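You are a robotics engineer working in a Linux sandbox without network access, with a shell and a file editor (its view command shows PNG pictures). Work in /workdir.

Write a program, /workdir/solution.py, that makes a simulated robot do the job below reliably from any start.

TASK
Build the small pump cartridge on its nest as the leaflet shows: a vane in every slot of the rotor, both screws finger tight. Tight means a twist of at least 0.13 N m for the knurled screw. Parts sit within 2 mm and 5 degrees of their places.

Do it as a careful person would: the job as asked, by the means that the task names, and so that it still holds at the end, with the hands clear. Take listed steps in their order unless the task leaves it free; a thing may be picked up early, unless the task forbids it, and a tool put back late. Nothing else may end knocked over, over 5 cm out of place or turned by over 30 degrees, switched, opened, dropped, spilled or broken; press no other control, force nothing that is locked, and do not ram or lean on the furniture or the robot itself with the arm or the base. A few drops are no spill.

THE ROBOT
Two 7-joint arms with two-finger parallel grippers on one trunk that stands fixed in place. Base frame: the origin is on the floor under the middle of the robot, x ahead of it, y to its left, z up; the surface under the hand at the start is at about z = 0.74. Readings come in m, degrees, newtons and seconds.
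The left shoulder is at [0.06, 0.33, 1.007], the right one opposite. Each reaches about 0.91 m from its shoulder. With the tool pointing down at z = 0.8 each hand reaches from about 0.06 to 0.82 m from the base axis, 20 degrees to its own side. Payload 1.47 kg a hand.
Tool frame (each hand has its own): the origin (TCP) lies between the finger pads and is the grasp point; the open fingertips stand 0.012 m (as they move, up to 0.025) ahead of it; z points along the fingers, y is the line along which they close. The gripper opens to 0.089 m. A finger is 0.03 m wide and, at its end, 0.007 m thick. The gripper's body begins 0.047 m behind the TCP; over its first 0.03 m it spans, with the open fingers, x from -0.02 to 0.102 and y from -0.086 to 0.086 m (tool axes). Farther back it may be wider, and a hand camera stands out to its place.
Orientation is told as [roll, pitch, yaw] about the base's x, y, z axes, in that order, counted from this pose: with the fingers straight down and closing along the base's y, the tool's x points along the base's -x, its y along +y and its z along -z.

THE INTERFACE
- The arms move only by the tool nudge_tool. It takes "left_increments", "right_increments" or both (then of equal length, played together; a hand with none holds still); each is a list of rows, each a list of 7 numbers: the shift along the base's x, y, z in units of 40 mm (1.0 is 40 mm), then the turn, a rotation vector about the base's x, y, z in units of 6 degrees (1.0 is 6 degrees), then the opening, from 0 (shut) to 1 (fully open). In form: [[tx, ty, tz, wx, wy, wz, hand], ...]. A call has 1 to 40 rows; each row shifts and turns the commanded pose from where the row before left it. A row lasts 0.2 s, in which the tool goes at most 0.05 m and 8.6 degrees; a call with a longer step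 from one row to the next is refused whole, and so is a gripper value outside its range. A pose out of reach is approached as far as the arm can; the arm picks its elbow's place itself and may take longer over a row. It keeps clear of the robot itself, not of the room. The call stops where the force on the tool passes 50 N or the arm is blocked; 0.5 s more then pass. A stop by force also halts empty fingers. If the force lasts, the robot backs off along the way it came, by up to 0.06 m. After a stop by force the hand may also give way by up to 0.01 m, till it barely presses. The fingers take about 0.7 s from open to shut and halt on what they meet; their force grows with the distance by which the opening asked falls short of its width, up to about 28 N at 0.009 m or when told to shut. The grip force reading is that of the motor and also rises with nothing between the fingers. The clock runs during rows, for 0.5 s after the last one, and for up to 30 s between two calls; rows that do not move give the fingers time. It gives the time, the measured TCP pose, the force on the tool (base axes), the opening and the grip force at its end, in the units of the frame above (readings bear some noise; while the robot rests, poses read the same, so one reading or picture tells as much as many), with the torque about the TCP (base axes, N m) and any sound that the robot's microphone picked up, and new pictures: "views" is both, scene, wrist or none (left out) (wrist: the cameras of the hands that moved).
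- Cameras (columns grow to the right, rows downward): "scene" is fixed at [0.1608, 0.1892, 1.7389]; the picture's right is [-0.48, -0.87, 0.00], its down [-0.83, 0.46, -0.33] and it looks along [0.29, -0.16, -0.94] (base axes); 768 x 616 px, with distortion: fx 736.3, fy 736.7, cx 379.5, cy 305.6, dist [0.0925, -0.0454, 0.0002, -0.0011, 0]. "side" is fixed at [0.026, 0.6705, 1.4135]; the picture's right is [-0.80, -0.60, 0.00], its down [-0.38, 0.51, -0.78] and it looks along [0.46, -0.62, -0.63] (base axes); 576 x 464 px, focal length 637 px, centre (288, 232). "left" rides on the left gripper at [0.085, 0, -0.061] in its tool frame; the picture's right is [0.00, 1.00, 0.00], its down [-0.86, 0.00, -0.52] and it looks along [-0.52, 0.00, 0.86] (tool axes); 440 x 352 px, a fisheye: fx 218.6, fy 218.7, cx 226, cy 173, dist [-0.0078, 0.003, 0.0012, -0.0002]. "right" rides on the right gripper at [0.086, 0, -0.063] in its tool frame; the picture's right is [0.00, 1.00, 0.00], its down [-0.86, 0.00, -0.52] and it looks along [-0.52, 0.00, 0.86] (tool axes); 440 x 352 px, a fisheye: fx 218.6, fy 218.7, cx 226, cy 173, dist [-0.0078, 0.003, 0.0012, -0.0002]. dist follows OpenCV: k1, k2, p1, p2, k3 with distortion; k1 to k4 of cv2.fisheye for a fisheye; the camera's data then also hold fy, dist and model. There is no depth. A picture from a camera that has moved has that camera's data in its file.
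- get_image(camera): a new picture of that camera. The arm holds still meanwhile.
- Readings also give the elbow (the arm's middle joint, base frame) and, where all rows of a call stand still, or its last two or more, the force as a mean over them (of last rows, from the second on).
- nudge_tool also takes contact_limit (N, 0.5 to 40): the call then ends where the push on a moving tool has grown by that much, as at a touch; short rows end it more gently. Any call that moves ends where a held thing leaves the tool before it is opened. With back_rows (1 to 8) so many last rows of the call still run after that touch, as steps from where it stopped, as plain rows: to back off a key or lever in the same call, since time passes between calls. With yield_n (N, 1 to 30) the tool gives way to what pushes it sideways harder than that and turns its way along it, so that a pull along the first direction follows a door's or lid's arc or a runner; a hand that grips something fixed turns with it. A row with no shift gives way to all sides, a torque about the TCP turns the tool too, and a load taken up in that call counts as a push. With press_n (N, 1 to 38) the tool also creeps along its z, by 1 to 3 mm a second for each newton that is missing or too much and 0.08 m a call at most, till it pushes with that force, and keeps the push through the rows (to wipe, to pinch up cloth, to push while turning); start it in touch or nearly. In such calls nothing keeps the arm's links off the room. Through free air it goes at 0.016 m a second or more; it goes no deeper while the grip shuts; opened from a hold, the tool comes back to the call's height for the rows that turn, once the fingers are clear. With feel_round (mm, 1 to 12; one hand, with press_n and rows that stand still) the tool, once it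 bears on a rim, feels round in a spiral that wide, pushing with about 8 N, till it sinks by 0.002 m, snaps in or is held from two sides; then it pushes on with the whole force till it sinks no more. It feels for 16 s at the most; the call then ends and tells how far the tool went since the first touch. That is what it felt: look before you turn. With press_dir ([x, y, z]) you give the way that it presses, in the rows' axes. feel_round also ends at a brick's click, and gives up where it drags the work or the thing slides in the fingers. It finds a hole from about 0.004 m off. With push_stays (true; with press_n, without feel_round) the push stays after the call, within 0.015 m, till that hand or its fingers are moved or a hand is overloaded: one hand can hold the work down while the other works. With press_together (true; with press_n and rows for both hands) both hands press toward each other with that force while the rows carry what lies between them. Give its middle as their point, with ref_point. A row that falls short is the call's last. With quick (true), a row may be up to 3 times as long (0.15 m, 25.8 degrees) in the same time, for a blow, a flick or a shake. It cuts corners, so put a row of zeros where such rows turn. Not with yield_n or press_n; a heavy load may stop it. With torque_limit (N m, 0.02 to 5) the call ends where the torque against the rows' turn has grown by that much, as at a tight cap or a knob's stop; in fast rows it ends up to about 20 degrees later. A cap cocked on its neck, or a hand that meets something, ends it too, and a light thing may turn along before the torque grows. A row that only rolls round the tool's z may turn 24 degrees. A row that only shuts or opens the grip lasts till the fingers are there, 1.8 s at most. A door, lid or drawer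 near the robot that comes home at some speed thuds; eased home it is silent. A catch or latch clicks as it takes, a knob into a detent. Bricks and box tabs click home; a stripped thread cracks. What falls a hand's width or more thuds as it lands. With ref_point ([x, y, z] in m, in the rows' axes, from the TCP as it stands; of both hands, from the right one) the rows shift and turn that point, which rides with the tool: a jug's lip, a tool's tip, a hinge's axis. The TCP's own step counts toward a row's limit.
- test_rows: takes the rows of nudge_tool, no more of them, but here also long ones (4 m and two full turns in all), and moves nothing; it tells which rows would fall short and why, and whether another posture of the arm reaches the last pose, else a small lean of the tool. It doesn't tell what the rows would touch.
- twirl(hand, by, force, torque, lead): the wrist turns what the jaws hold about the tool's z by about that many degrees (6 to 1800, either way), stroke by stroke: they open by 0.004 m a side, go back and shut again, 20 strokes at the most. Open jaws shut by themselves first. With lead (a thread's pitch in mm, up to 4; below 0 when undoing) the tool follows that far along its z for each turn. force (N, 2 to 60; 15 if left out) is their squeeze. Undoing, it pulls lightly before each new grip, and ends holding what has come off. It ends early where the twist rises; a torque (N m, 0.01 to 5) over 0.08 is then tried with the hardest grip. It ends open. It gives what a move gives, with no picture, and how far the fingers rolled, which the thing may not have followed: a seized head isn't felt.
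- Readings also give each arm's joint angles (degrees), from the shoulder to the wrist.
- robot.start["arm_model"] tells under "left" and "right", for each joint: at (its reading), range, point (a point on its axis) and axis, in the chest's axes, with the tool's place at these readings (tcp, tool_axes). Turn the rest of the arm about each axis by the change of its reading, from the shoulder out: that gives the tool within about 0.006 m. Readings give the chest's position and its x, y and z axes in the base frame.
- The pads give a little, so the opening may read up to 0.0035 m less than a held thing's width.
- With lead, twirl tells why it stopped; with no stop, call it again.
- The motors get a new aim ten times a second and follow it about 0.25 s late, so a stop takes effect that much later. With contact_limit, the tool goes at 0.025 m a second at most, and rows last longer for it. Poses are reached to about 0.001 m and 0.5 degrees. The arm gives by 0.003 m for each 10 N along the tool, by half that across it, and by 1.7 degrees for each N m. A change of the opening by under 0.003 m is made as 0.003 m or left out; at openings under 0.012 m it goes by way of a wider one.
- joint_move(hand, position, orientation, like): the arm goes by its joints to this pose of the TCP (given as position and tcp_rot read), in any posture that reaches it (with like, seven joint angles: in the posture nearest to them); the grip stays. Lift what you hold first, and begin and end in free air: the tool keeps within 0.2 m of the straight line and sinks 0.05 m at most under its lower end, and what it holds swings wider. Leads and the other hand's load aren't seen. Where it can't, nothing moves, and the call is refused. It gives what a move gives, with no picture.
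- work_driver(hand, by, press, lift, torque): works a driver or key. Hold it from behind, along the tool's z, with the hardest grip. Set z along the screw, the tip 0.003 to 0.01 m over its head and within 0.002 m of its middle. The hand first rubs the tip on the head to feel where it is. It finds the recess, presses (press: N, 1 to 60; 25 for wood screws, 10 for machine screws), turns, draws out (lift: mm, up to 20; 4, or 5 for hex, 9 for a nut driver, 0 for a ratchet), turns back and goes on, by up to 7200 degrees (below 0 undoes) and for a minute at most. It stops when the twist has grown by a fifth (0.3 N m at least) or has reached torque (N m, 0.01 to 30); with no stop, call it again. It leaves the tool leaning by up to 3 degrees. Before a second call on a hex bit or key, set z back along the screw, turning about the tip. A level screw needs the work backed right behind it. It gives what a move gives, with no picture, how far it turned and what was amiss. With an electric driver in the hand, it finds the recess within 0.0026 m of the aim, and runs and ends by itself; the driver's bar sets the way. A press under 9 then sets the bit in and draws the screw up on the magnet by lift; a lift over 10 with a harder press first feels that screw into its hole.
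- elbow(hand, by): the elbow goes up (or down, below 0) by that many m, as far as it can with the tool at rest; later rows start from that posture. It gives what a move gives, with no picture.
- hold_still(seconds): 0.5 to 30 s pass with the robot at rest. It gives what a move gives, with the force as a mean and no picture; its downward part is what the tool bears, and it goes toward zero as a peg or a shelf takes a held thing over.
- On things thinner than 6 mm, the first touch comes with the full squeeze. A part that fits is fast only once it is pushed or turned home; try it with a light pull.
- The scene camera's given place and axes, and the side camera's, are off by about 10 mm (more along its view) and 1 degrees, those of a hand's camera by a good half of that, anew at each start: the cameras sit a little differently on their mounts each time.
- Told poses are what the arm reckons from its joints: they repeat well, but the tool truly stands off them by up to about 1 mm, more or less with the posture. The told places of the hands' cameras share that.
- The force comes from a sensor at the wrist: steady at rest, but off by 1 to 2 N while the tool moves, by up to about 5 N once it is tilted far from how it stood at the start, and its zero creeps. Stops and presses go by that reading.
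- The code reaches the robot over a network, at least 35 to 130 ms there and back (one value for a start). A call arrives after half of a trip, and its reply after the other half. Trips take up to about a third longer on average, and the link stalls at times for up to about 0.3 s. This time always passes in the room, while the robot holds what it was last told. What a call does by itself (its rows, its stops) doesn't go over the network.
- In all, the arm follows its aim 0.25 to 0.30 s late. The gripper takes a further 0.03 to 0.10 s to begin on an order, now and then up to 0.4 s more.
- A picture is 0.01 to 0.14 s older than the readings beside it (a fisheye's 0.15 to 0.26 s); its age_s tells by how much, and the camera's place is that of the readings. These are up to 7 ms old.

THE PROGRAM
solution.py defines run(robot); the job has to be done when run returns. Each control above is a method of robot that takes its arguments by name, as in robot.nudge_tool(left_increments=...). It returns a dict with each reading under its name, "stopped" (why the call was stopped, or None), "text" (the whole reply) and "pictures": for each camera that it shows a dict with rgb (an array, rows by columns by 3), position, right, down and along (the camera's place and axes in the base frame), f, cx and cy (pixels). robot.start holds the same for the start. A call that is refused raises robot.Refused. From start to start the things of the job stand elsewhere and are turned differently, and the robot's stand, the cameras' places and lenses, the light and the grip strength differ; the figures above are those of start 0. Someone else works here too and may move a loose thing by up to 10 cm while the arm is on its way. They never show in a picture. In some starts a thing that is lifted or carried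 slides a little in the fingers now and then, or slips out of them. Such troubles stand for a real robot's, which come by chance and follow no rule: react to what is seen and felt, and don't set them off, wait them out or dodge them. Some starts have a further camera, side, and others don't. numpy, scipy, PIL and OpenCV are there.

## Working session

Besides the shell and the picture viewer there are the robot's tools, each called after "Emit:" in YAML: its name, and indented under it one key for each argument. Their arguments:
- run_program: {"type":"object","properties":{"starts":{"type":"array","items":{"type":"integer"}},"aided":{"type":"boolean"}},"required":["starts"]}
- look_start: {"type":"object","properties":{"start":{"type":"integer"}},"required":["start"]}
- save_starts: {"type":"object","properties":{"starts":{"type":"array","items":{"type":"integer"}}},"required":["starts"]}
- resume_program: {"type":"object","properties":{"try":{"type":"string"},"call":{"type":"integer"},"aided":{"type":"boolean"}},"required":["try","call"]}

Start 0 reads:
time: 0.0
left_position: [0.4518, 0.0999, 1.0086]
left_tcp_rot: [0.0, 0.1, 0.0]
left_wrist_force: [0.0, 0.0, 0.0]
left_wrist_torque: [0.0, 0.0, 0.0]
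left_gripper_width: 0.0888
left_gripper_force: 0.1
left_joint angles: [27.4, -4.3, 2.9, 114.8, 0.3, 69.5, -149.8]
left_elbow: [0.0858, 0.3142, 1.303]
right_position: [0.413, -0.2091, 1.0646]
right_tcp_rot: [-0.1, -0.1, 0.0]
right_wrist_force: [0.0, 0.0, 0.0]
right_wrist_torque: [0.0, 0.0, 0.0]
right_gripper_width: 0.0888
right_gripper_force: 0.0
right_joint angles: [79.5, -33.1, -45.8, 120.3, -23.2, 84.7, -139.0]
right_elbow: [0.0731, -0.464, 1.272]
chest position: [-0.0001, 0.0, 1.0071]
chest axes: [[1.0, -0.0002, 0.0], [0.0002, 1.0, 0.0], [0.0, 0.0, 1.0]]
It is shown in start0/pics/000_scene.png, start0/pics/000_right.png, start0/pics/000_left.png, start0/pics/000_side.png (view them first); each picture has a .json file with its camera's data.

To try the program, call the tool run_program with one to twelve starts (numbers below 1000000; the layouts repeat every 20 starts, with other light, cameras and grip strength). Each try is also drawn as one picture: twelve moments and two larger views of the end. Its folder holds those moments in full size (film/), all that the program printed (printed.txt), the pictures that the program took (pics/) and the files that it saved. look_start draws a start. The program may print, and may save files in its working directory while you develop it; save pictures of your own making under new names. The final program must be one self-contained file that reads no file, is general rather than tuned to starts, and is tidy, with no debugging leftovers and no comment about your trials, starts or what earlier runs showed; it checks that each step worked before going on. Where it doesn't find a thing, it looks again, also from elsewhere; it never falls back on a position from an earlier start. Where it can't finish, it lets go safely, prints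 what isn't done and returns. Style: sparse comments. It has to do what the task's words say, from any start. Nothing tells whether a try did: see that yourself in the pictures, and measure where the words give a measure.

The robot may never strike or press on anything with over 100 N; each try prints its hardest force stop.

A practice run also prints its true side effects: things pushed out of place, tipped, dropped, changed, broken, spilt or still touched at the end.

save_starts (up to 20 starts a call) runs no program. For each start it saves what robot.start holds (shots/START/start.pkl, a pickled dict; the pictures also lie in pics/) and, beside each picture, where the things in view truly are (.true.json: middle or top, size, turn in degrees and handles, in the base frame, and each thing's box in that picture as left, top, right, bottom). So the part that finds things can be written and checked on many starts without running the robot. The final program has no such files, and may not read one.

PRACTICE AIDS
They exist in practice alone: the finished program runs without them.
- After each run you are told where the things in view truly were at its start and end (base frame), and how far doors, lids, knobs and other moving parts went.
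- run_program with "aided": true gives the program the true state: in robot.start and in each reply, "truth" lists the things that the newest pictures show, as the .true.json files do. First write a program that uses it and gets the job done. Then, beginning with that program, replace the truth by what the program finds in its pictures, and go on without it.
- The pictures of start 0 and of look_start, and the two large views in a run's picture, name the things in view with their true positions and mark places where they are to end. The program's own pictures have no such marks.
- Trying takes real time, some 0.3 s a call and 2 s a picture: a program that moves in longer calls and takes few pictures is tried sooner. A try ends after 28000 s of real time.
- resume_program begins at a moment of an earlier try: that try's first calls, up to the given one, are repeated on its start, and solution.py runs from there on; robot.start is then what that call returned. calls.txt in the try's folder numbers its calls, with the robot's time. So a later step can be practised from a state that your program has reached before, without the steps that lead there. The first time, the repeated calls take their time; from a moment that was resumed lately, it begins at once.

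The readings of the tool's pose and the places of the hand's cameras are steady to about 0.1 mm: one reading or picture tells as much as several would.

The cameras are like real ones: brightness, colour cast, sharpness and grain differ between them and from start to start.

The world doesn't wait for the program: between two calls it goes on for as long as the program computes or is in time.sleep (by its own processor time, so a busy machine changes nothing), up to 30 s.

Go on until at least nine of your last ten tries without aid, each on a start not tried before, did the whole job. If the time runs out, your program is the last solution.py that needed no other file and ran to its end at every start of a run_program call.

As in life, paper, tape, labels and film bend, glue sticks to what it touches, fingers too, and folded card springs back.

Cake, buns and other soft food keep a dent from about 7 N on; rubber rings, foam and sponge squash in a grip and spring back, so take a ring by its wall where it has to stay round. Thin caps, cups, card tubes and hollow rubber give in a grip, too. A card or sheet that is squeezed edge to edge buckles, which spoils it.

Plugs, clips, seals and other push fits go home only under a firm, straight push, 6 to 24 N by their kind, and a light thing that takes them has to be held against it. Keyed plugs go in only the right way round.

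```bash
cd /workdir; ls -laR . | head -60; for f in start0/pics/*.json; do echo $f; cat $f; echo; done
```

```text
.:
total 16
drwxr-xr-x  4 agent agent 4096 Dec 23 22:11 .
drwxr-xr-x 22 root  root  4096 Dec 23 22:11 ..
drwxr-xr-x  2 agent agent 4096 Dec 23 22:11 pics
drwxr-xr-x  3 agent agent 4096 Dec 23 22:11 start0

./pics:
total 8
drwxr-xr-x 2 agent agent 4096 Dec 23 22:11 .
drwxr-xr-x 4 agent agent 4096 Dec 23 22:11 ..

./start0:
total 12
drwxr-xr-x 3 agent agent 4096 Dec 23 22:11 .
drwxr-xr-x 4 agent agent 4096 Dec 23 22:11 ..
drwxr-xr-x 2 agent agent 4096 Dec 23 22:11 pics

./start0/pics:
total 1440
drwxr-xr-x 2 agent agent   4096 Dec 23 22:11 .
drwxr-xr-x 3 agent agent   4096 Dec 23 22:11 ..
-rw-r--r-- 1 agent agent    272 Jan  1  1970 000_left.json
-rw-r--r-- 1 agent agent 228845 Jan  1  1970 000_left.png
-rw-r--r-- 1 agent agent    267 Jan  1  1970 000_right.json
-rw-r--r-- 1 agent agent 229710 Jan  1  1970 000_right.png
-rw-r--r-- 1 agent agent    277 Jan  1  1970 000_scene.json
-rw-r--r-- 1 agent agent 560325 Jan  1  1970 000_scene.png
-rw-r--r-- 1 agent agent    198 Jan  1  1970 000_side.json
-rw-r--r-- 1 agent agent 425413 Jan  1  1970 000_side.png
start0/pics/000_left.json
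{"position": [0.3677, 0.1008, 1.0706], "right": [-0.0003, 1.0, 0.0015], "down": [0.8566, -0.0004, 0.5158], "along": [0.5158, 0.0016, -0.8567], "f": 218.6, "cx": 226.0, "cy": 173.0, "fy": 218.7, "dist": [-0.0078, 0.003, 0.0012, -0.0002], "model": "fisheye", "age_s": 0.184}
start0/pics/000_right.json
{"position": [0.3269, -0.2086, 1.1271], "right": [-0.0007, 1.0, 0.0], "down": [0.8554, 0.0006, 0.518], "along": [0.518, 0.0004, -0.8554], "f": 218.6, "cx": 226.0, "cy": 173.0, "fy": 218.7, "dist": [-0.0078, 0.003, 0.0012, -0.0002], "model": "fisheye", "age_s": 0.227}
start0/pics/000_scene.json
{"position": [0.1608, 0.1892, 1.7389], "right": [-0.4845, -0.8748, 0.0], "down": [-0.8256, 0.4573, -0.3304], "along": [0.289, -0.1601, -0.9438], "f": 736.3, "cx": 379.5, "cy": 305.6, "fy": 736.7, "dist": [0.0925, -0.0454, 0.0002, -0.0011, 0], "model": "radial", "age_s": 0.032}
start0/pics/000_side.json
{"position": [0.026, 0.6705, 1.4135], "right": [-0.8027, -0.5964, 0.0], "down": [-0.3764, 0.5066, -0.7756], "along": [0.4626, -0.6226, -0.6312], "f": 637.4, "cx": 288.0, "cy": 232.0, "age_s": 0.036}
```

View /workdir/start0/pics/000_scene.png

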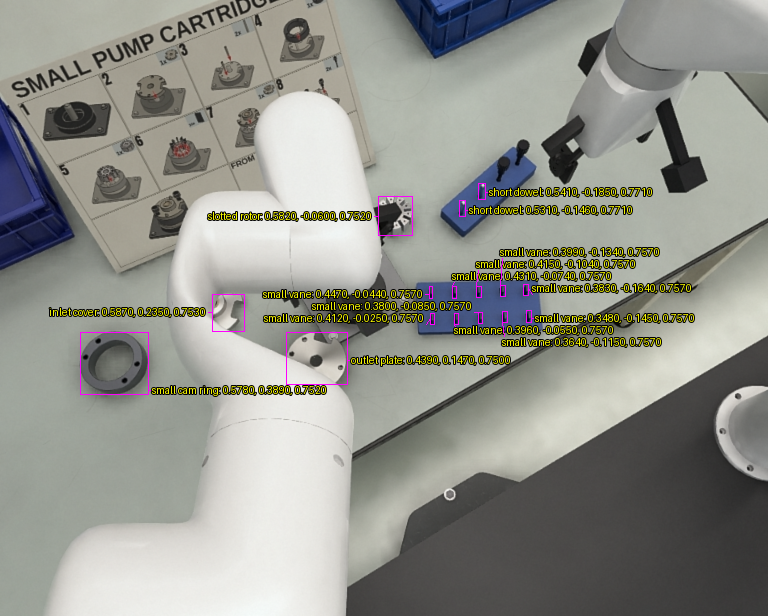

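View /workdir/start0/pics/000_right.png

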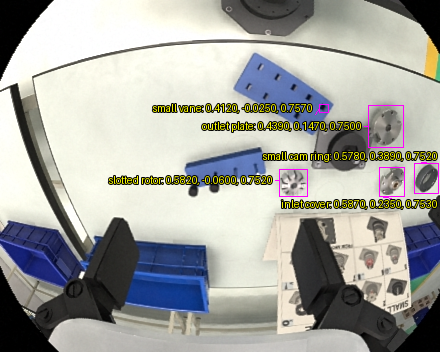

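View /workdir/start0/pics/000_left.png

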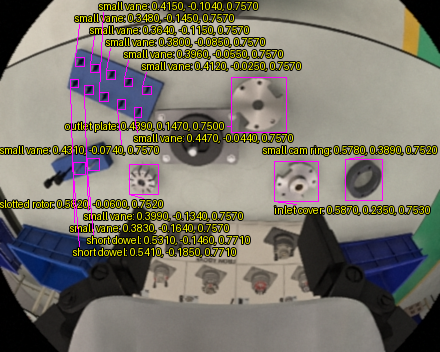

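View /workdir/start0/pics/000_side.png

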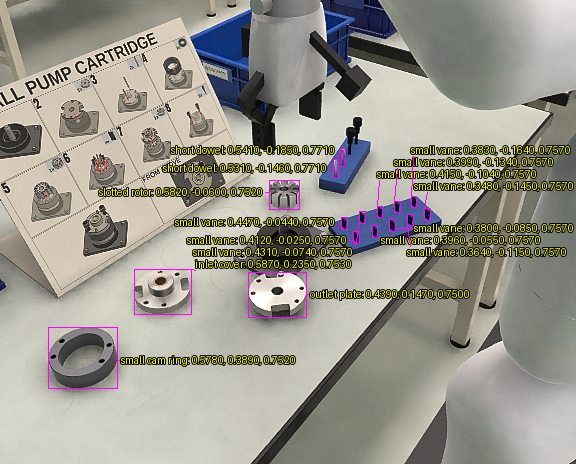

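Emit:
save_starts:
  starts: [0,1,2,3,4,5,6,7,8,9,10,11,12,13,14,15,16,17,18,19]

```text
shots/0: start.pkl, pics/000_scene.true.json, pics/000_right.true.json, pics/000_left.true.json, pics/000_side.true.json
shots/1: start.pkl, pics/000_scene.true.json, pics/000_right.true.json, pics/000_left.true.json, pics/000_side.true.json
shots/2: start.pkl, pics/000_scene.true.json, pics/000_right.true.json, pics/000_left.true.json, pics/000_side.true.json
shots/3: start.pkl, pics/000_scene.true.json, pics/000_right.true.json, pics/000_left.true.json, pics/000_side.true.json
shots/4: start.pkl, pics/000_scene.true.json, pics/000_right.true.json, pics/000_left.true.json, pics/000_side.true.json
shots/5: start.pkl, pics/000_scene.true.json, pics/000_right.true.json, pics/000_left.true.json, pics/000_side.true.json
shots/6: start.pkl, pics/000_scene.true.json, pics/000_right.true.json, pics/000_left.true.json, pics/000_side.true.json
shots/7: start.pkl, pics/000_scene.true.json, pics/000_right.true.json, pics/000_left.true.json, pics/000_side.true.json
shots/8: start.pkl, pics/000_scene.true.json, pics/000_right.true.json, pics/000_left.true.json, pics/000_side.true.json
shots/9: start.pkl, pics/000_scene.true.json, pics/000_right.true.json, pics/000_left.true.json, pics/000_side.true.json
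shots/10: start.pkl, pics/000_scene.true.json, pics/000_right.true.json, pics/000_left.true.json, pics/000_side.true.json
shots/11: start.pkl, pics/000_scene.true.json, pics/000_right.true.json, pics/000_left.true.json, pics/000_side.true.json
shots/12: start.pkl, pics/000_scene.true.json, pics/000_right.true.json, pics/000_left.true.json, pics/000_side.true.json
shots/13: start.pkl, pics/000_scene.true.json, pics/000_right.true.json, pics/000_left.true.json, pics/000_side.true.json
shots/14: start.pkl, pics/000_scene.true.json, pics/000_right.true.json, pics/000_left.true.json, pics/000_side.true.json
shots/15: start.pkl, pics/000_scene.true.json, pics/000_right.true.json, pics/000_left.true.json, pics/000_side.true.json
shots/16: start.pkl, pics/000_scene.true.json, pics/000_right.true.json, pics/000_left.true.json, pics/000_side.true.json
shots/17: start.pkl, pics/000_scene.true.json, pics/000_right.true.json, pics/000_left.true.json, pics/000_side.true.json
shots/18: start.pkl, pics/000_scene.true.json, pics/000_right.true.json, pics/000_left.true.json, pics/000_side.true.json
shots/19: start.pkl, pics/000_scene.true.json, pics/000_right.true.json, pics/000_left.true.json, pics/000_side.true.json
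```

```bash
cd /workdir; nproc; free -g; python3 -c "import cv2, scipy, numpy, sys; print(cv2.__version__, scipy.__version__, numpy.__version__, sys.version)"; pip list 2>/dev/null
```

```text
2
               total        used        free      shared  buff/cache   available
Mem:               3           0           3           0           0           3
Swap:              0           0           0
4.12.0 1.16.1 2.3.5 3.13.15 (main, Aug  5 2026, 12:25:43) [GCC 15.3.0]
```

```bash
cd /workdir; ls -R shots/0; for f in shots/0/pics/*.true.json; do echo $f; cat $f; echo; done; python3 -c "
import pickle
s=pickle.load(open('shots/0/start.pkl','rb'))
for k,v in s.items():
    if k=='pictures':
        for c,p in v.items(): print(c,{a:(b if a!='rgb' else b.shape) for a,b in p.items()})
    else: print(k,v)
"
```

```text
shots/0:
pics
start.pkl

shots/0/pics:
000_left.json
000_left.png
000_left.true.json
000_right.json
000_right.png
000_right.true.json
000_scene.json
000_scene.png
000_scene.true.json
000_side.json
000_side.png
000_side.true.json
shots/0/pics/000_left.true.json
{"time_s": 0.0, "things": [{"name": "outlet plate", "centre": [0.439, 0.147, 0.75], "size": [0.079, 0.083, 0.021], "yaw": -46.0, "tilt": 0, "foot_top_z": [0.74, 0.761], "box": [231, 77, 286, 132]}, {"name": "small cam ring", "centre": [0.578, 0.389, 0.752], "size": [0.083, 0.083, 0.024], "yaw": 142.0, "tilt": 0, "foot_top_z": [0.74, 0.764], "box": [345, 159, 382, 200]}, {"name": "slotted rotor", "centre": [0.582, -0.06, 0.752], "size": [0.053, 0.053, 0.024], "yaw": 71.0, "tilt": 0, "foot_top_z": [0.74, 0.764], "box": [129, 164, 158, 194]}, {"name": "small vane", "centre": [0.412, -0.025, 0.757], "size": [0.011, 0.004, 0.024], "yaw": -28.0, "tilt": 0, "foot_top_z": [0.745, 0.769], "box": [142, 86, 151,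 94]}, {"name": "small vane", "centre": [0.396, -0.055, 0.757], "size": [0.011, 0.004, 0.024], "yaw": -28.0, "tilt": 0, "foot_top_z": [0.745, 0.769], "box": [124, 78, 132, 86]}, {"name": "small vane", "centre": [0.38, -0.085, 0.757], "size": [0.011, 0.004, 0.024], "yaw": -28.0, "tilt": 0, "foot_top_z": [0.745, 0.769], "box": [106, 70, 115, 79]}, {"name": "small vane", "centre": [0.364, -0.115, 0.757], "size": [0.011, 0.004, 0.024], "yaw": -28.0, "tilt": 0, "foot_top_z": [0.745, 0.769], "box": [90, 64, 99, 72]}, {"name": "small vane", "centre": [0.348, -0.145, 0.757], "size": [0.011, 0.004, 0.024], "yaw": -28.0, "tilt": 0, "foot_top_z": [0.745, 0.769], "box": [75, 57, 84, 66]}, {"name": "small vane", "centre": [0.447, -0.044, 0.757], "size": [0.011, 0.004, 0.024], "yaw": -28.0, "tilt": 0, "foot_top_z": [0.745, 0.769], "box": [134, 107, 141, 117]}, {"name": "small vane", "centre": [0.431, -0.074, 0.757], "size": [0.011, 0.004, 0.024], "yaw": -28.0, "tilt": 0, "foot_top_z": [0.745, 0.769], "box": [117, 99, 125, 109]}, {"name": "small vane", "centre": [0.415, -0.104, 0.757], "size": [0.011, 0.004, 0.024], "yaw": -28.0, "tilt": 0, "foot_top_z": [0.745, 0.769], "box": [99, 92, 108, 101]}, {"name": "small vane", "centre": [0.399, -0.134, 0.757], "size": [0.011, 0.004, 0.024], "yaw": -28.0, "tilt": 0, "foot_top_z": [0.745, 0.769], "box": [84, 85, 93, 94]}, {"name": "small vane", "centre": [0.383, -0.164, 0.757], "size": [0.011, 0.004, 0.024], "yaw": -28.0, "tilt": 0, "foot_top_z": [0.745, 0.769], "box": [70, 79, 78, 87]}, {"name": "inlet cover", "centre": [0.587, 0.235, 0.753], "size": [0.079, 0.083, 0.026], "yaw": -130.0, "tilt": 0, "foot_top_z": [0.74, 0.766], "box": [274, 161, 318, 201]}, {"name": "short dowel", "centre": [0.531, -0.146, 0.771], "size": [0.006, 0.006, 0.053],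 "yaw": -76.0, "tilt": 0, "foot_top_z": [0.745, 0.798], "box": [87, 158, 99, 170]}, {"name": "short dowel", "centre": [0.541, -0.185, 0.771], "size": [0.006, 0.006, 0.053], "yaw": -76.0, "tilt": 0, "foot_top_z": [0.745, 0.798], "box": [73, 162, 85, 174]}]}
shots/0/pics/000_right.true.json
{"time_s": 0.0, "things": [{"name": "outlet plate", "centre": [0.439, 0.147, 0.75], "size": [0.079, 0.083, 0.021], "yaw": -46.0, "tilt": 0, "foot_top_z": [0.74, 0.761], "box": [368, 105, 403, 147]}, {"name": "small cam ring", "centre": [0.578, 0.389, 0.752], "size": [0.083, 0.083, 0.024], "yaw": 142.0, "tilt": 0, "foot_top_z": [0.74, 0.764], "box": [414, 163, 438, 193]}, {"name": "slotted rotor", "centre": [0.582, -0.06, 0.752], "size": [0.053, 0.053, 0.024], "yaw": 71.0, "tilt": 0, "foot_top_z": [0.74, 0.764], "box": [279, 169, 307, 196]}, {"name": "small vane", "centre": [0.412, -0.025, 0.757], "size": [0.011, 0.004, 0.024], "yaw": -28.0, "tilt": 0, "foot_top_z": [0.745, 0.769], "box": [319, 104, 328, 112]}, {"name": "small vane", "centre": [0.396, -0.055, 0.757], "size": [0.011, 0.004, 0.024], "yaw": -28.0, "tilt": 0, "foot_top_z": [0.745, 0.769]}, {"name": "small vane", "centre": [0.38, -0.085, 0.757], "size": [0.011, 0.004, 0.024], "yaw": -28.0, "tilt": 0, "foot_top_z": [0.745, 0.769]}, {"name": "small vane", "centre": [0.364, -0.115, 0.757], "size": [0.011, 0.004, 0.024], "yaw": -28.0, "tilt": 0, "foot_top_z": [0.745, 0.769]}, {"name": "small vane", "centre": [0.348, -0.145, 0.757], "size": [0.011, 0.004, 0.024], "yaw": -28.0, "tilt": 0, "foot_top_z": [0.745, 0.769]}, {"name": "small vane", "centre": [0.447, -0.044, 0.757], "size": [0.011, 0.004, 0.024], "yaw": -28.0, "tilt": 0, "foot_top_z": [0.745, 0.769]}, {"name": "small vane", "centre": [0.431, -0.074, 0.757], "size": [0.011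, 0.004, 0.024], "yaw": -28.0, "tilt": 0, "foot_top_z": [0.745, 0.769]}, {"name": "small vane", "centre": [0.415, -0.104, 0.757], "size": [0.011, 0.004, 0.024], "yaw": -28.0, "tilt": 0, "foot_top_z": [0.745, 0.769]}, {"name": "small vane", "centre": [0.399, -0.134, 0.757], "size": [0.011, 0.004, 0.024], "yaw": -28.0, "tilt": 0, "foot_top_z": [0.745, 0.769]}, {"name": "small vane", "centre": [0.383, -0.164, 0.757], "size": [0.011, 0.004, 0.024], "yaw": -28.0, "tilt": 0, "foot_top_z": [0.745, 0.769]}, {"name": "inlet cover", "centre": [0.587, 0.235, 0.753], "size": [0.079, 0.083, 0.026], "yaw": -130.0, "tilt": 0, "foot_top_z": [0.74, 0.766], "box": [379, 167, 404, 196]}, {"name": "short dowel", "centre": [0.531, -0.146, 0.771], "size": [0.006, 0.006, 0.053], "yaw": -76.0, "tilt": 0, "foot_top_z": [0.745, 0.798]}, {"name": "short dowel", "centre": [0.541, -0.185, 0.771], "size": [0.006, 0.006, 0.053], "yaw": -76.0, "tilt": 0, "foot_top_z": [0.745, 0.798]}]}
shots/0/pics/000_scene.true.json
{"time_s": 0.0, "things": [{"name": "outlet plate", "centre": [0.439, 0.147, 0.75], "size": [0.079, 0.083, 0.021], "yaw": -46.0, "tilt": 0, "foot_top_z": [0.74, 0.761], "box": [286, 332, 347, 384]}, {"name": "small cam ring", "centre": [0.578, 0.389, 0.752], "size": [0.083, 0.083, 0.024], "yaw": 142.0, "tilt": 0, "foot_top_z": [0.74, 0.764], "box": [80, 332, 148, 394]}, {"name": "slotted rotor", "centre": [0.582, -0.06, 0.752], "size": [0.053, 0.053, 0.024], "yaw": 71.0, "tilt": 0, "foot_top_z": [0.74, 0.764], "box": [378, 196, 412, 235]}, {"name": "small vane", "centre": [0.412, -0.025, 0.757], "size": [0.011, 0.004, 0.024], "yaw": -28.0, "tilt": 0, "foot_top_z": [0.745, 0.769], "box": [430, 313, 434, 324]}, {"name": "small vane", "centre": [0.396, -0.055, 0.757], "size": [0.011, 0.004,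 0.024], "yaw": -28.0, "tilt": 0, "foot_top_z": [0.745, 0.769], "box": [454, 313, 458, 324]}, {"name": "small vane", "centre": [0.38, -0.085, 0.757], "size": [0.011, 0.004, 0.024], "yaw": -28.0, "tilt": 0, "foot_top_z": [0.745, 0.769], "box": [478, 312, 482, 323]}, {"name": "small vane", "centre": [0.364, -0.115, 0.757], "size": [0.011, 0.004, 0.024], "yaw": -28.0, "tilt": 0, "foot_top_z": [0.745, 0.769], "box": [502, 311, 507, 322]}, {"name": "small vane", "centre": [0.348, -0.145, 0.757], "size": [0.011, 0.004, 0.024], "yaw": -28.0, "tilt": 0, "foot_top_z": [0.745, 0.769], "box": [526, 310, 531, 322]}, {"name": "small vane", "centre": [0.447, -0.044, 0.757], "size": [0.011, 0.004, 0.024], "yaw": -28.0, "tilt": 0, "foot_top_z": [0.745, 0.769], "box": [429, 286, 432, 298]}, {"name": "small vane", "centre": [0.431, -0.074, 0.757], "size": [0.011, 0.004, 0.024], "yaw": -28.0, "tilt": 0, "foot_top_z": [0.745, 0.769], "box": [452, 286, 456, 298]}, {"name": "small vane", "centre": [0.415, -0.104, 0.757], "size": [0.011, 0.004, 0.024], "yaw": -28.0, "tilt": 0, "foot_top_z": [0.745, 0.769], "box": [476, 286, 481, 297]}, {"name": "small vane", "centre": [0.399, -0.134, 0.757], "size": [0.011, 0.004, 0.024], "yaw": -28.0, "tilt": 0, "foot_top_z": [0.745, 0.769], "box": [500, 285, 505, 296]}, {"name": "small vane", "centre": [0.383, -0.164, 0.757], "size": [0.011, 0.004, 0.024], "yaw": -28.0, "tilt": 0, "foot_top_z": [0.745, 0.769], "box": [523, 284, 528, 295]}, {"name": "inlet cover", "centre": [0.587, 0.235, 0.753], "size": [0.079, 0.083, 0.026], "yaw": -130.0, "tilt": 0, "foot_top_z": [0.74, 0.766], "box": [212, 294, 244, 331]}, {"name": "short dowel", "centre": [0.531, -0.146, 0.771], "size": [0.006, 0.006, 0.053], "yaw": -76.0, "tilt": 0, "foot_top_z": [0.745, 0.798], "box":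 [459, 200, 465, 216]}, {"name": "short dowel", "centre": [0.541, -0.185, 0.771], "size": [0.006, 0.006, 0.053], "yaw": -76.0, "tilt": 0, "foot_top_z": [0.745, 0.798], "box": [478, 183, 485, 199]}]}
shots/0/pics/000_side.true.json
{"time_s": 0.0, "things": [{"name": "outlet plate", "centre": [0.439, 0.147, 0.75], "size": [0.079, 0.083, 0.021], "yaw": -46.0, "tilt": 0, "foot_top_z": [0.74, 0.761], "box": [248, 272, 306, 317]}, {"name": "small cam ring", "centre": [0.578, 0.389, 0.752], "size": [0.083, 0.083, 0.024], "yaw": 142.0, "tilt": 0, "foot_top_z": [0.74, 0.764], "box": [48, 327, 117, 388]}, {"name": "slotted rotor", "centre": [0.582, -0.06, 0.752], "size": [0.053, 0.053, 0.024], "yaw": 71.0, "tilt": 0, "foot_top_z": [0.74, 0.764], "box": [269, 180, 299, 209]}, {"name": "small vane", "centre": [0.412, -0.025, 0.757], "size": [0.011, 0.004, 0.024], "yaw": -28.0, "tilt": 0, "foot_top_z": [0.745, 0.769], "box": [353, 231, 359, 243]}, {"name": "small vane", "centre": [0.396, -0.055, 0.757], "size": [0.011, 0.004, 0.024], "yaw": -28.0, "tilt": 0, "foot_top_z": [0.745, 0.769], "box": [372, 225, 377, 237]}, {"name": "small vane", "centre": [0.38, -0.085, 0.757], "size": [0.011, 0.004, 0.024], "yaw": -28.0, "tilt": 0, "foot_top_z": [0.745, 0.769], "box": [389, 219, 395, 231]}, {"name": "small vane", "centre": [0.364, -0.115, 0.757], "size": [0.011, 0.004, 0.024], "yaw": -28.0, "tilt": 0, "foot_top_z": [0.745, 0.769], "box": [407, 214, 413, 225]}, {"name": "small vane", "centre": [0.348, -0.145, 0.757], "size": [0.011, 0.004, 0.024], "yaw": -28.0, "tilt": 0, "foot_top_z": [0.745, 0.769], "box": [424, 208, 430, 220]}, {"name": "small vane", "centre": [0.447, -0.044, 0.757], "size": [0.011, 0.004, 0.024], "yaw": -28.0, "tilt": 0, "foot_top_z": [0.745, 0.769], "box": [341, 217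, 347, 229]}, {"name": "small vane", "centre": [0.431, -0.074, 0.757], "size": [0.011, 0.004, 0.024], "yaw": -28.0, "tilt": 0, "foot_top_z": [0.745, 0.769], "box": [359, 211, 365, 223]}, {"name": "small vane", "centre": [0.415, -0.104, 0.757], "size": [0.011, 0.004, 0.024], "yaw": -28.0, "tilt": 0, "foot_top_z": [0.745, 0.769], "box": [377, 206, 382, 217]}, {"name": "small vane", "centre": [0.399, -0.134, 0.757], "size": [0.011, 0.004, 0.024], "yaw": -28.0, "tilt": 0, "foot_top_z": [0.745, 0.769], "box": [394, 201, 400, 212]}, {"name": "small vane", "centre": [0.383, -0.164, 0.757], "size": [0.011, 0.004, 0.024], "yaw": -28.0, "tilt": 0, "foot_top_z": [0.745, 0.769], "box": [411, 196, 416, 207]}, {"name": "inlet cover", "centre": [0.587, 0.235, 0.753], "size": [0.079, 0.083, 0.026], "yaw": -130.0, "tilt": 0, "foot_top_z": [0.74, 0.766], "box": [134, 269, 191, 314]}, {"name": "short dowel", "centre": [0.531, -0.146, 0.771], "size": [0.006, 0.006, 0.053], "yaw": -76.0, "tilt": 0, "foot_top_z": [0.745, 0.798], "box": [333, 159, 338, 177]}, {"name": "short dowel", "centre": [0.541, -0.185, 0.771], "size": [0.006, 0.006, 0.053], "yaw": -76.0, "tilt": 0, "foot_top_z": [0.745, 0.798], "box": [341, 148, 345, 166]}]}
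stopped None
text time: 0.0
left_position: [0.4518, 0.0999, 1.0086]
left_tcp_rot: [0.0, 0.1, 0.0]
left_wrist_force: [0.0, 0.0, 0.0]
left_wrist_torque: [0.0, 0.0, 0.0]
left_gripper_width: 0.0888
left_gripper_force: 0.1
left_joint angles: [27.4, -4.3, 2.9, 114.8, 0.3, 69.5, -149.8]
left_elbow: [0.0858, 0.3142, 1.303]
right_position: [0.413, -0.2091, 1.0646]
right_tcp_rot: [-0.1, -0.1, 0.0]
right_wrist_force: [0.0, 0.0, 0.0]
right_wrist_torque: [0.0, 0.0, 0.0]
right_gripper_width: 0.0888
right_gripper_force: 0.0
right_joint angles: [79.5, -33.1, -45.8, 120.3, -23.2, 84.7, -139.0]
right_elbow: [0.0731, -0.464, 1.272]
chest position: [-0.0001, 0.0, 1.0071]
chest axes: [[1.0, -0.0002, 0.0], [0.0002, 1.0, 0.0], [0.0, 0.0, 1.0]]
time 0.0
left_position [0.4518, 0.0999, 1.0086]
left_tcp_rot [0.0, 0.1, 0.0]
left_wrist_force [0.0, 0.0, 0.0]
left_wrist_torque [0.0, 0.0, 0.0]
left_gripper_width 0.0888
left_gripper_force 0.1
left_joint angles [27.4, -4.3, 2.9, 114.8, 0.3, 69.5, -149.8]
left_elbow [0.0858, 0.3142, 1.303]
right_position [0.413, -0.2091, 1.0646]
right_tcp_rot [-0.1, -0.1, 0.0]
right_wrist_force [0.0, 0.0, 0.0]
right_wrist_torque [0.0, 0.0, 0.0]
right_gripper_width 0.0888
right_gripper_force 0.0
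right_joint angles [79.5, -33.1, -45.8, 120.3, -23.2, 84.7, -139.0]
right_elbow [0.0731, -0.464, 1.272]
chest position [-0.0001, 0.0, 1.0071]
chest axes [[1.0, -0.0002, 0.0], [0.0002, 1.0, 0.0], [0.0, 0.0, 1.0]]
scene {'position': array([0.1608, 0.1892, 1.7389]), 'right': array([-0.4845, -0.8748,  0.    ]), 'down': array([-0.8256,  0.4573, -0.3304]), 'along': array([ 0.289 , -0.1601, -0.9438]), 'f': 736.3, 'cx': 379.5, 'cy': 305.6, 'fy': 736.7, 'dist': array([ 0.0925, -0.0454,  0.0002, -0.0011,  0.    ]), 'model': 'radial', 'age_s': 0.032, 'rgb': (616, 768, 3)}
right {'position': array([ 0.3269, -0.2086,  1.1271]), 'right': array([-7.e-04,  1.e+00,  0.e+00]), 'down': array([8.554e-01, 6.000e-04, 5.180e-01]), 'along': array([ 5.180e-01,  4.000e-04, -8.554e-01]), 'f': 218.6, 'cx': 226.0, 'cy': 173.0, 'fy': 218.7, 'dist': array([-0.0078,  0.003 ,  0.0012, -0.0002]), 'model': 'fisheye', 'age_s': 0.227, 'rgb': (352, 440, 3)}
left {'position': array([0.3677, 0.1008, 1.0706]), 'right': array([-3.0e-04,  1.0e+00,  1.5e-03]), 'down': array([ 8.566e-01, -4.000e-04,  5.158e-01]), 'along': array([ 0.5158,  0.0016, -0.8567]), 'f': 218.6, 'cx': 226.0, 'cy': 173.0, 'fy': 218.7, 'dist': array([-0.0078,  0.003 ,  0.0012, -0.0002]), 'model': 'fisheye', 'age_s': 0.184, 'rgb': (352, 440, 3)}
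side {'position': array([0.026 , 0.6705, 1.4135]), 'right': array([-0.8027, -0.5964,  0.    ]), 'down': array([-0.3764,  0.5066, -0.7756]), 'along': array([ 0.4626, -0.6226, -0.6312]), 'f': 637.4, 'cx': 288.0, 'cy': 232.0, 'age_s': 0.036, 'rgb': (464, 576, 3)}
arm_model {'left': {'at': [27.35, -4.25, 2.93, 114.79, 0.25, 69.54, -149.78], 'range': [[-175.0, 175.0], [-116.0, 118.0], [-175.0, 175.0], [-3.0, 181.0], [-175.0, 175.0], [-95.0, 178.0], [-175.0, 175.0]], 'point': [[0.06, 0.33, 0.0], [0.06, 0.33, 0.0], [0.0407, 0.34, 0.2922], [0.0859, 0.3136, 0.2961], [0.3865, 0.1383, 0.2485], [0.3865, 0.1383, 0.2485], [0.452, 0.1002, 0.1513]], 'axis': [[0.0, 0.0, -1.0], [0.4594, 0.8882, 0.0], [0.0659, -0.0341, -0.9972], [0.5041, 0.8636, 0.0038], [-0.8094, 0.4709, 0.3509], [0.5028, 0.8644, -0.0003], [0.0014, -0.0004, 1.0]], 'slides': [False, False, False, False, False, False, False], 'tcp': [0.4518, 0.1002, 0.0015], 'tool_axes': [[-1.0, -0.0006, 0.0014], [-0.0006, 1.0, 0.0004], [-0.0014, 0.0004, -1.0]]}, 'right': {'at': [79.51, -33.12, -45.77, 120.27, -23.24, 84.67, -138.97], 'range': [[-175.0, 175.0], [-116.0, 118.0], [-175.0, 175.0], [-3.0, 181.0], [-175.0, 175.0], [-95.0, 178.0], [-175.0, 175.0]], 'point': [[0.06, -0.33, 0.0], [0.06, -0.33, 0.0], [0.0309, -0.4874, 0.2454], [0.0734, -0.4641, 0.2654], [0.3555, -0.2586, 0.3045], [0.3555, -0.2586, 0.3045], [0.4129, -0.2088, 0.2075]], 'axis': [[0.0, 0.0, 1.0], [-0.9833, 0.182, 0.0], [-0.0994, -0.5372, 0.8376], [-0.5767, 0.7171, 0.3915], [0.7505, 0.6543, -0.093], [-0.6573, 0.7536, -0.0015], [0.0009, -0.0012, -1.0]], 'slides': [False, False, False, False, False, False, False], 'tcp': [0.413, -0.2089, 0.0577], 'tool_axes': [[-1.0, -0.0011, -0.0009], [-0.0011, 1.0, -0.0012], [0.0009, -0.0012, -1.0]]}}
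```

```bash
cd /workdir; mkdir -p v; python3 -c "
import cv2,numpy as np
ims=[cv2.resize(cv2.imread(f'shots/{i}/pics/000_scene.png'),(512,411),interpolation=cv2.INTER_AREA) for i in range(20)]
for k in range(2):
    a=np.vstack([np.hstack(ims[k*12+r*4:k*12+r*4+4]) for r in range(3 if k==0 else 2)])
    cv2.imwrite(f'v/scenes{k}.png',a)
a=cv2.imread('shots/0/pics/000_side.png')[10:310,0:260]
cv2.imwrite('v/leaf0.png',cv2.resize(a,None,fx=4,fy=4,interpolation=cv2.INTER_CUBIC))
"
```

```text
(no output)
```

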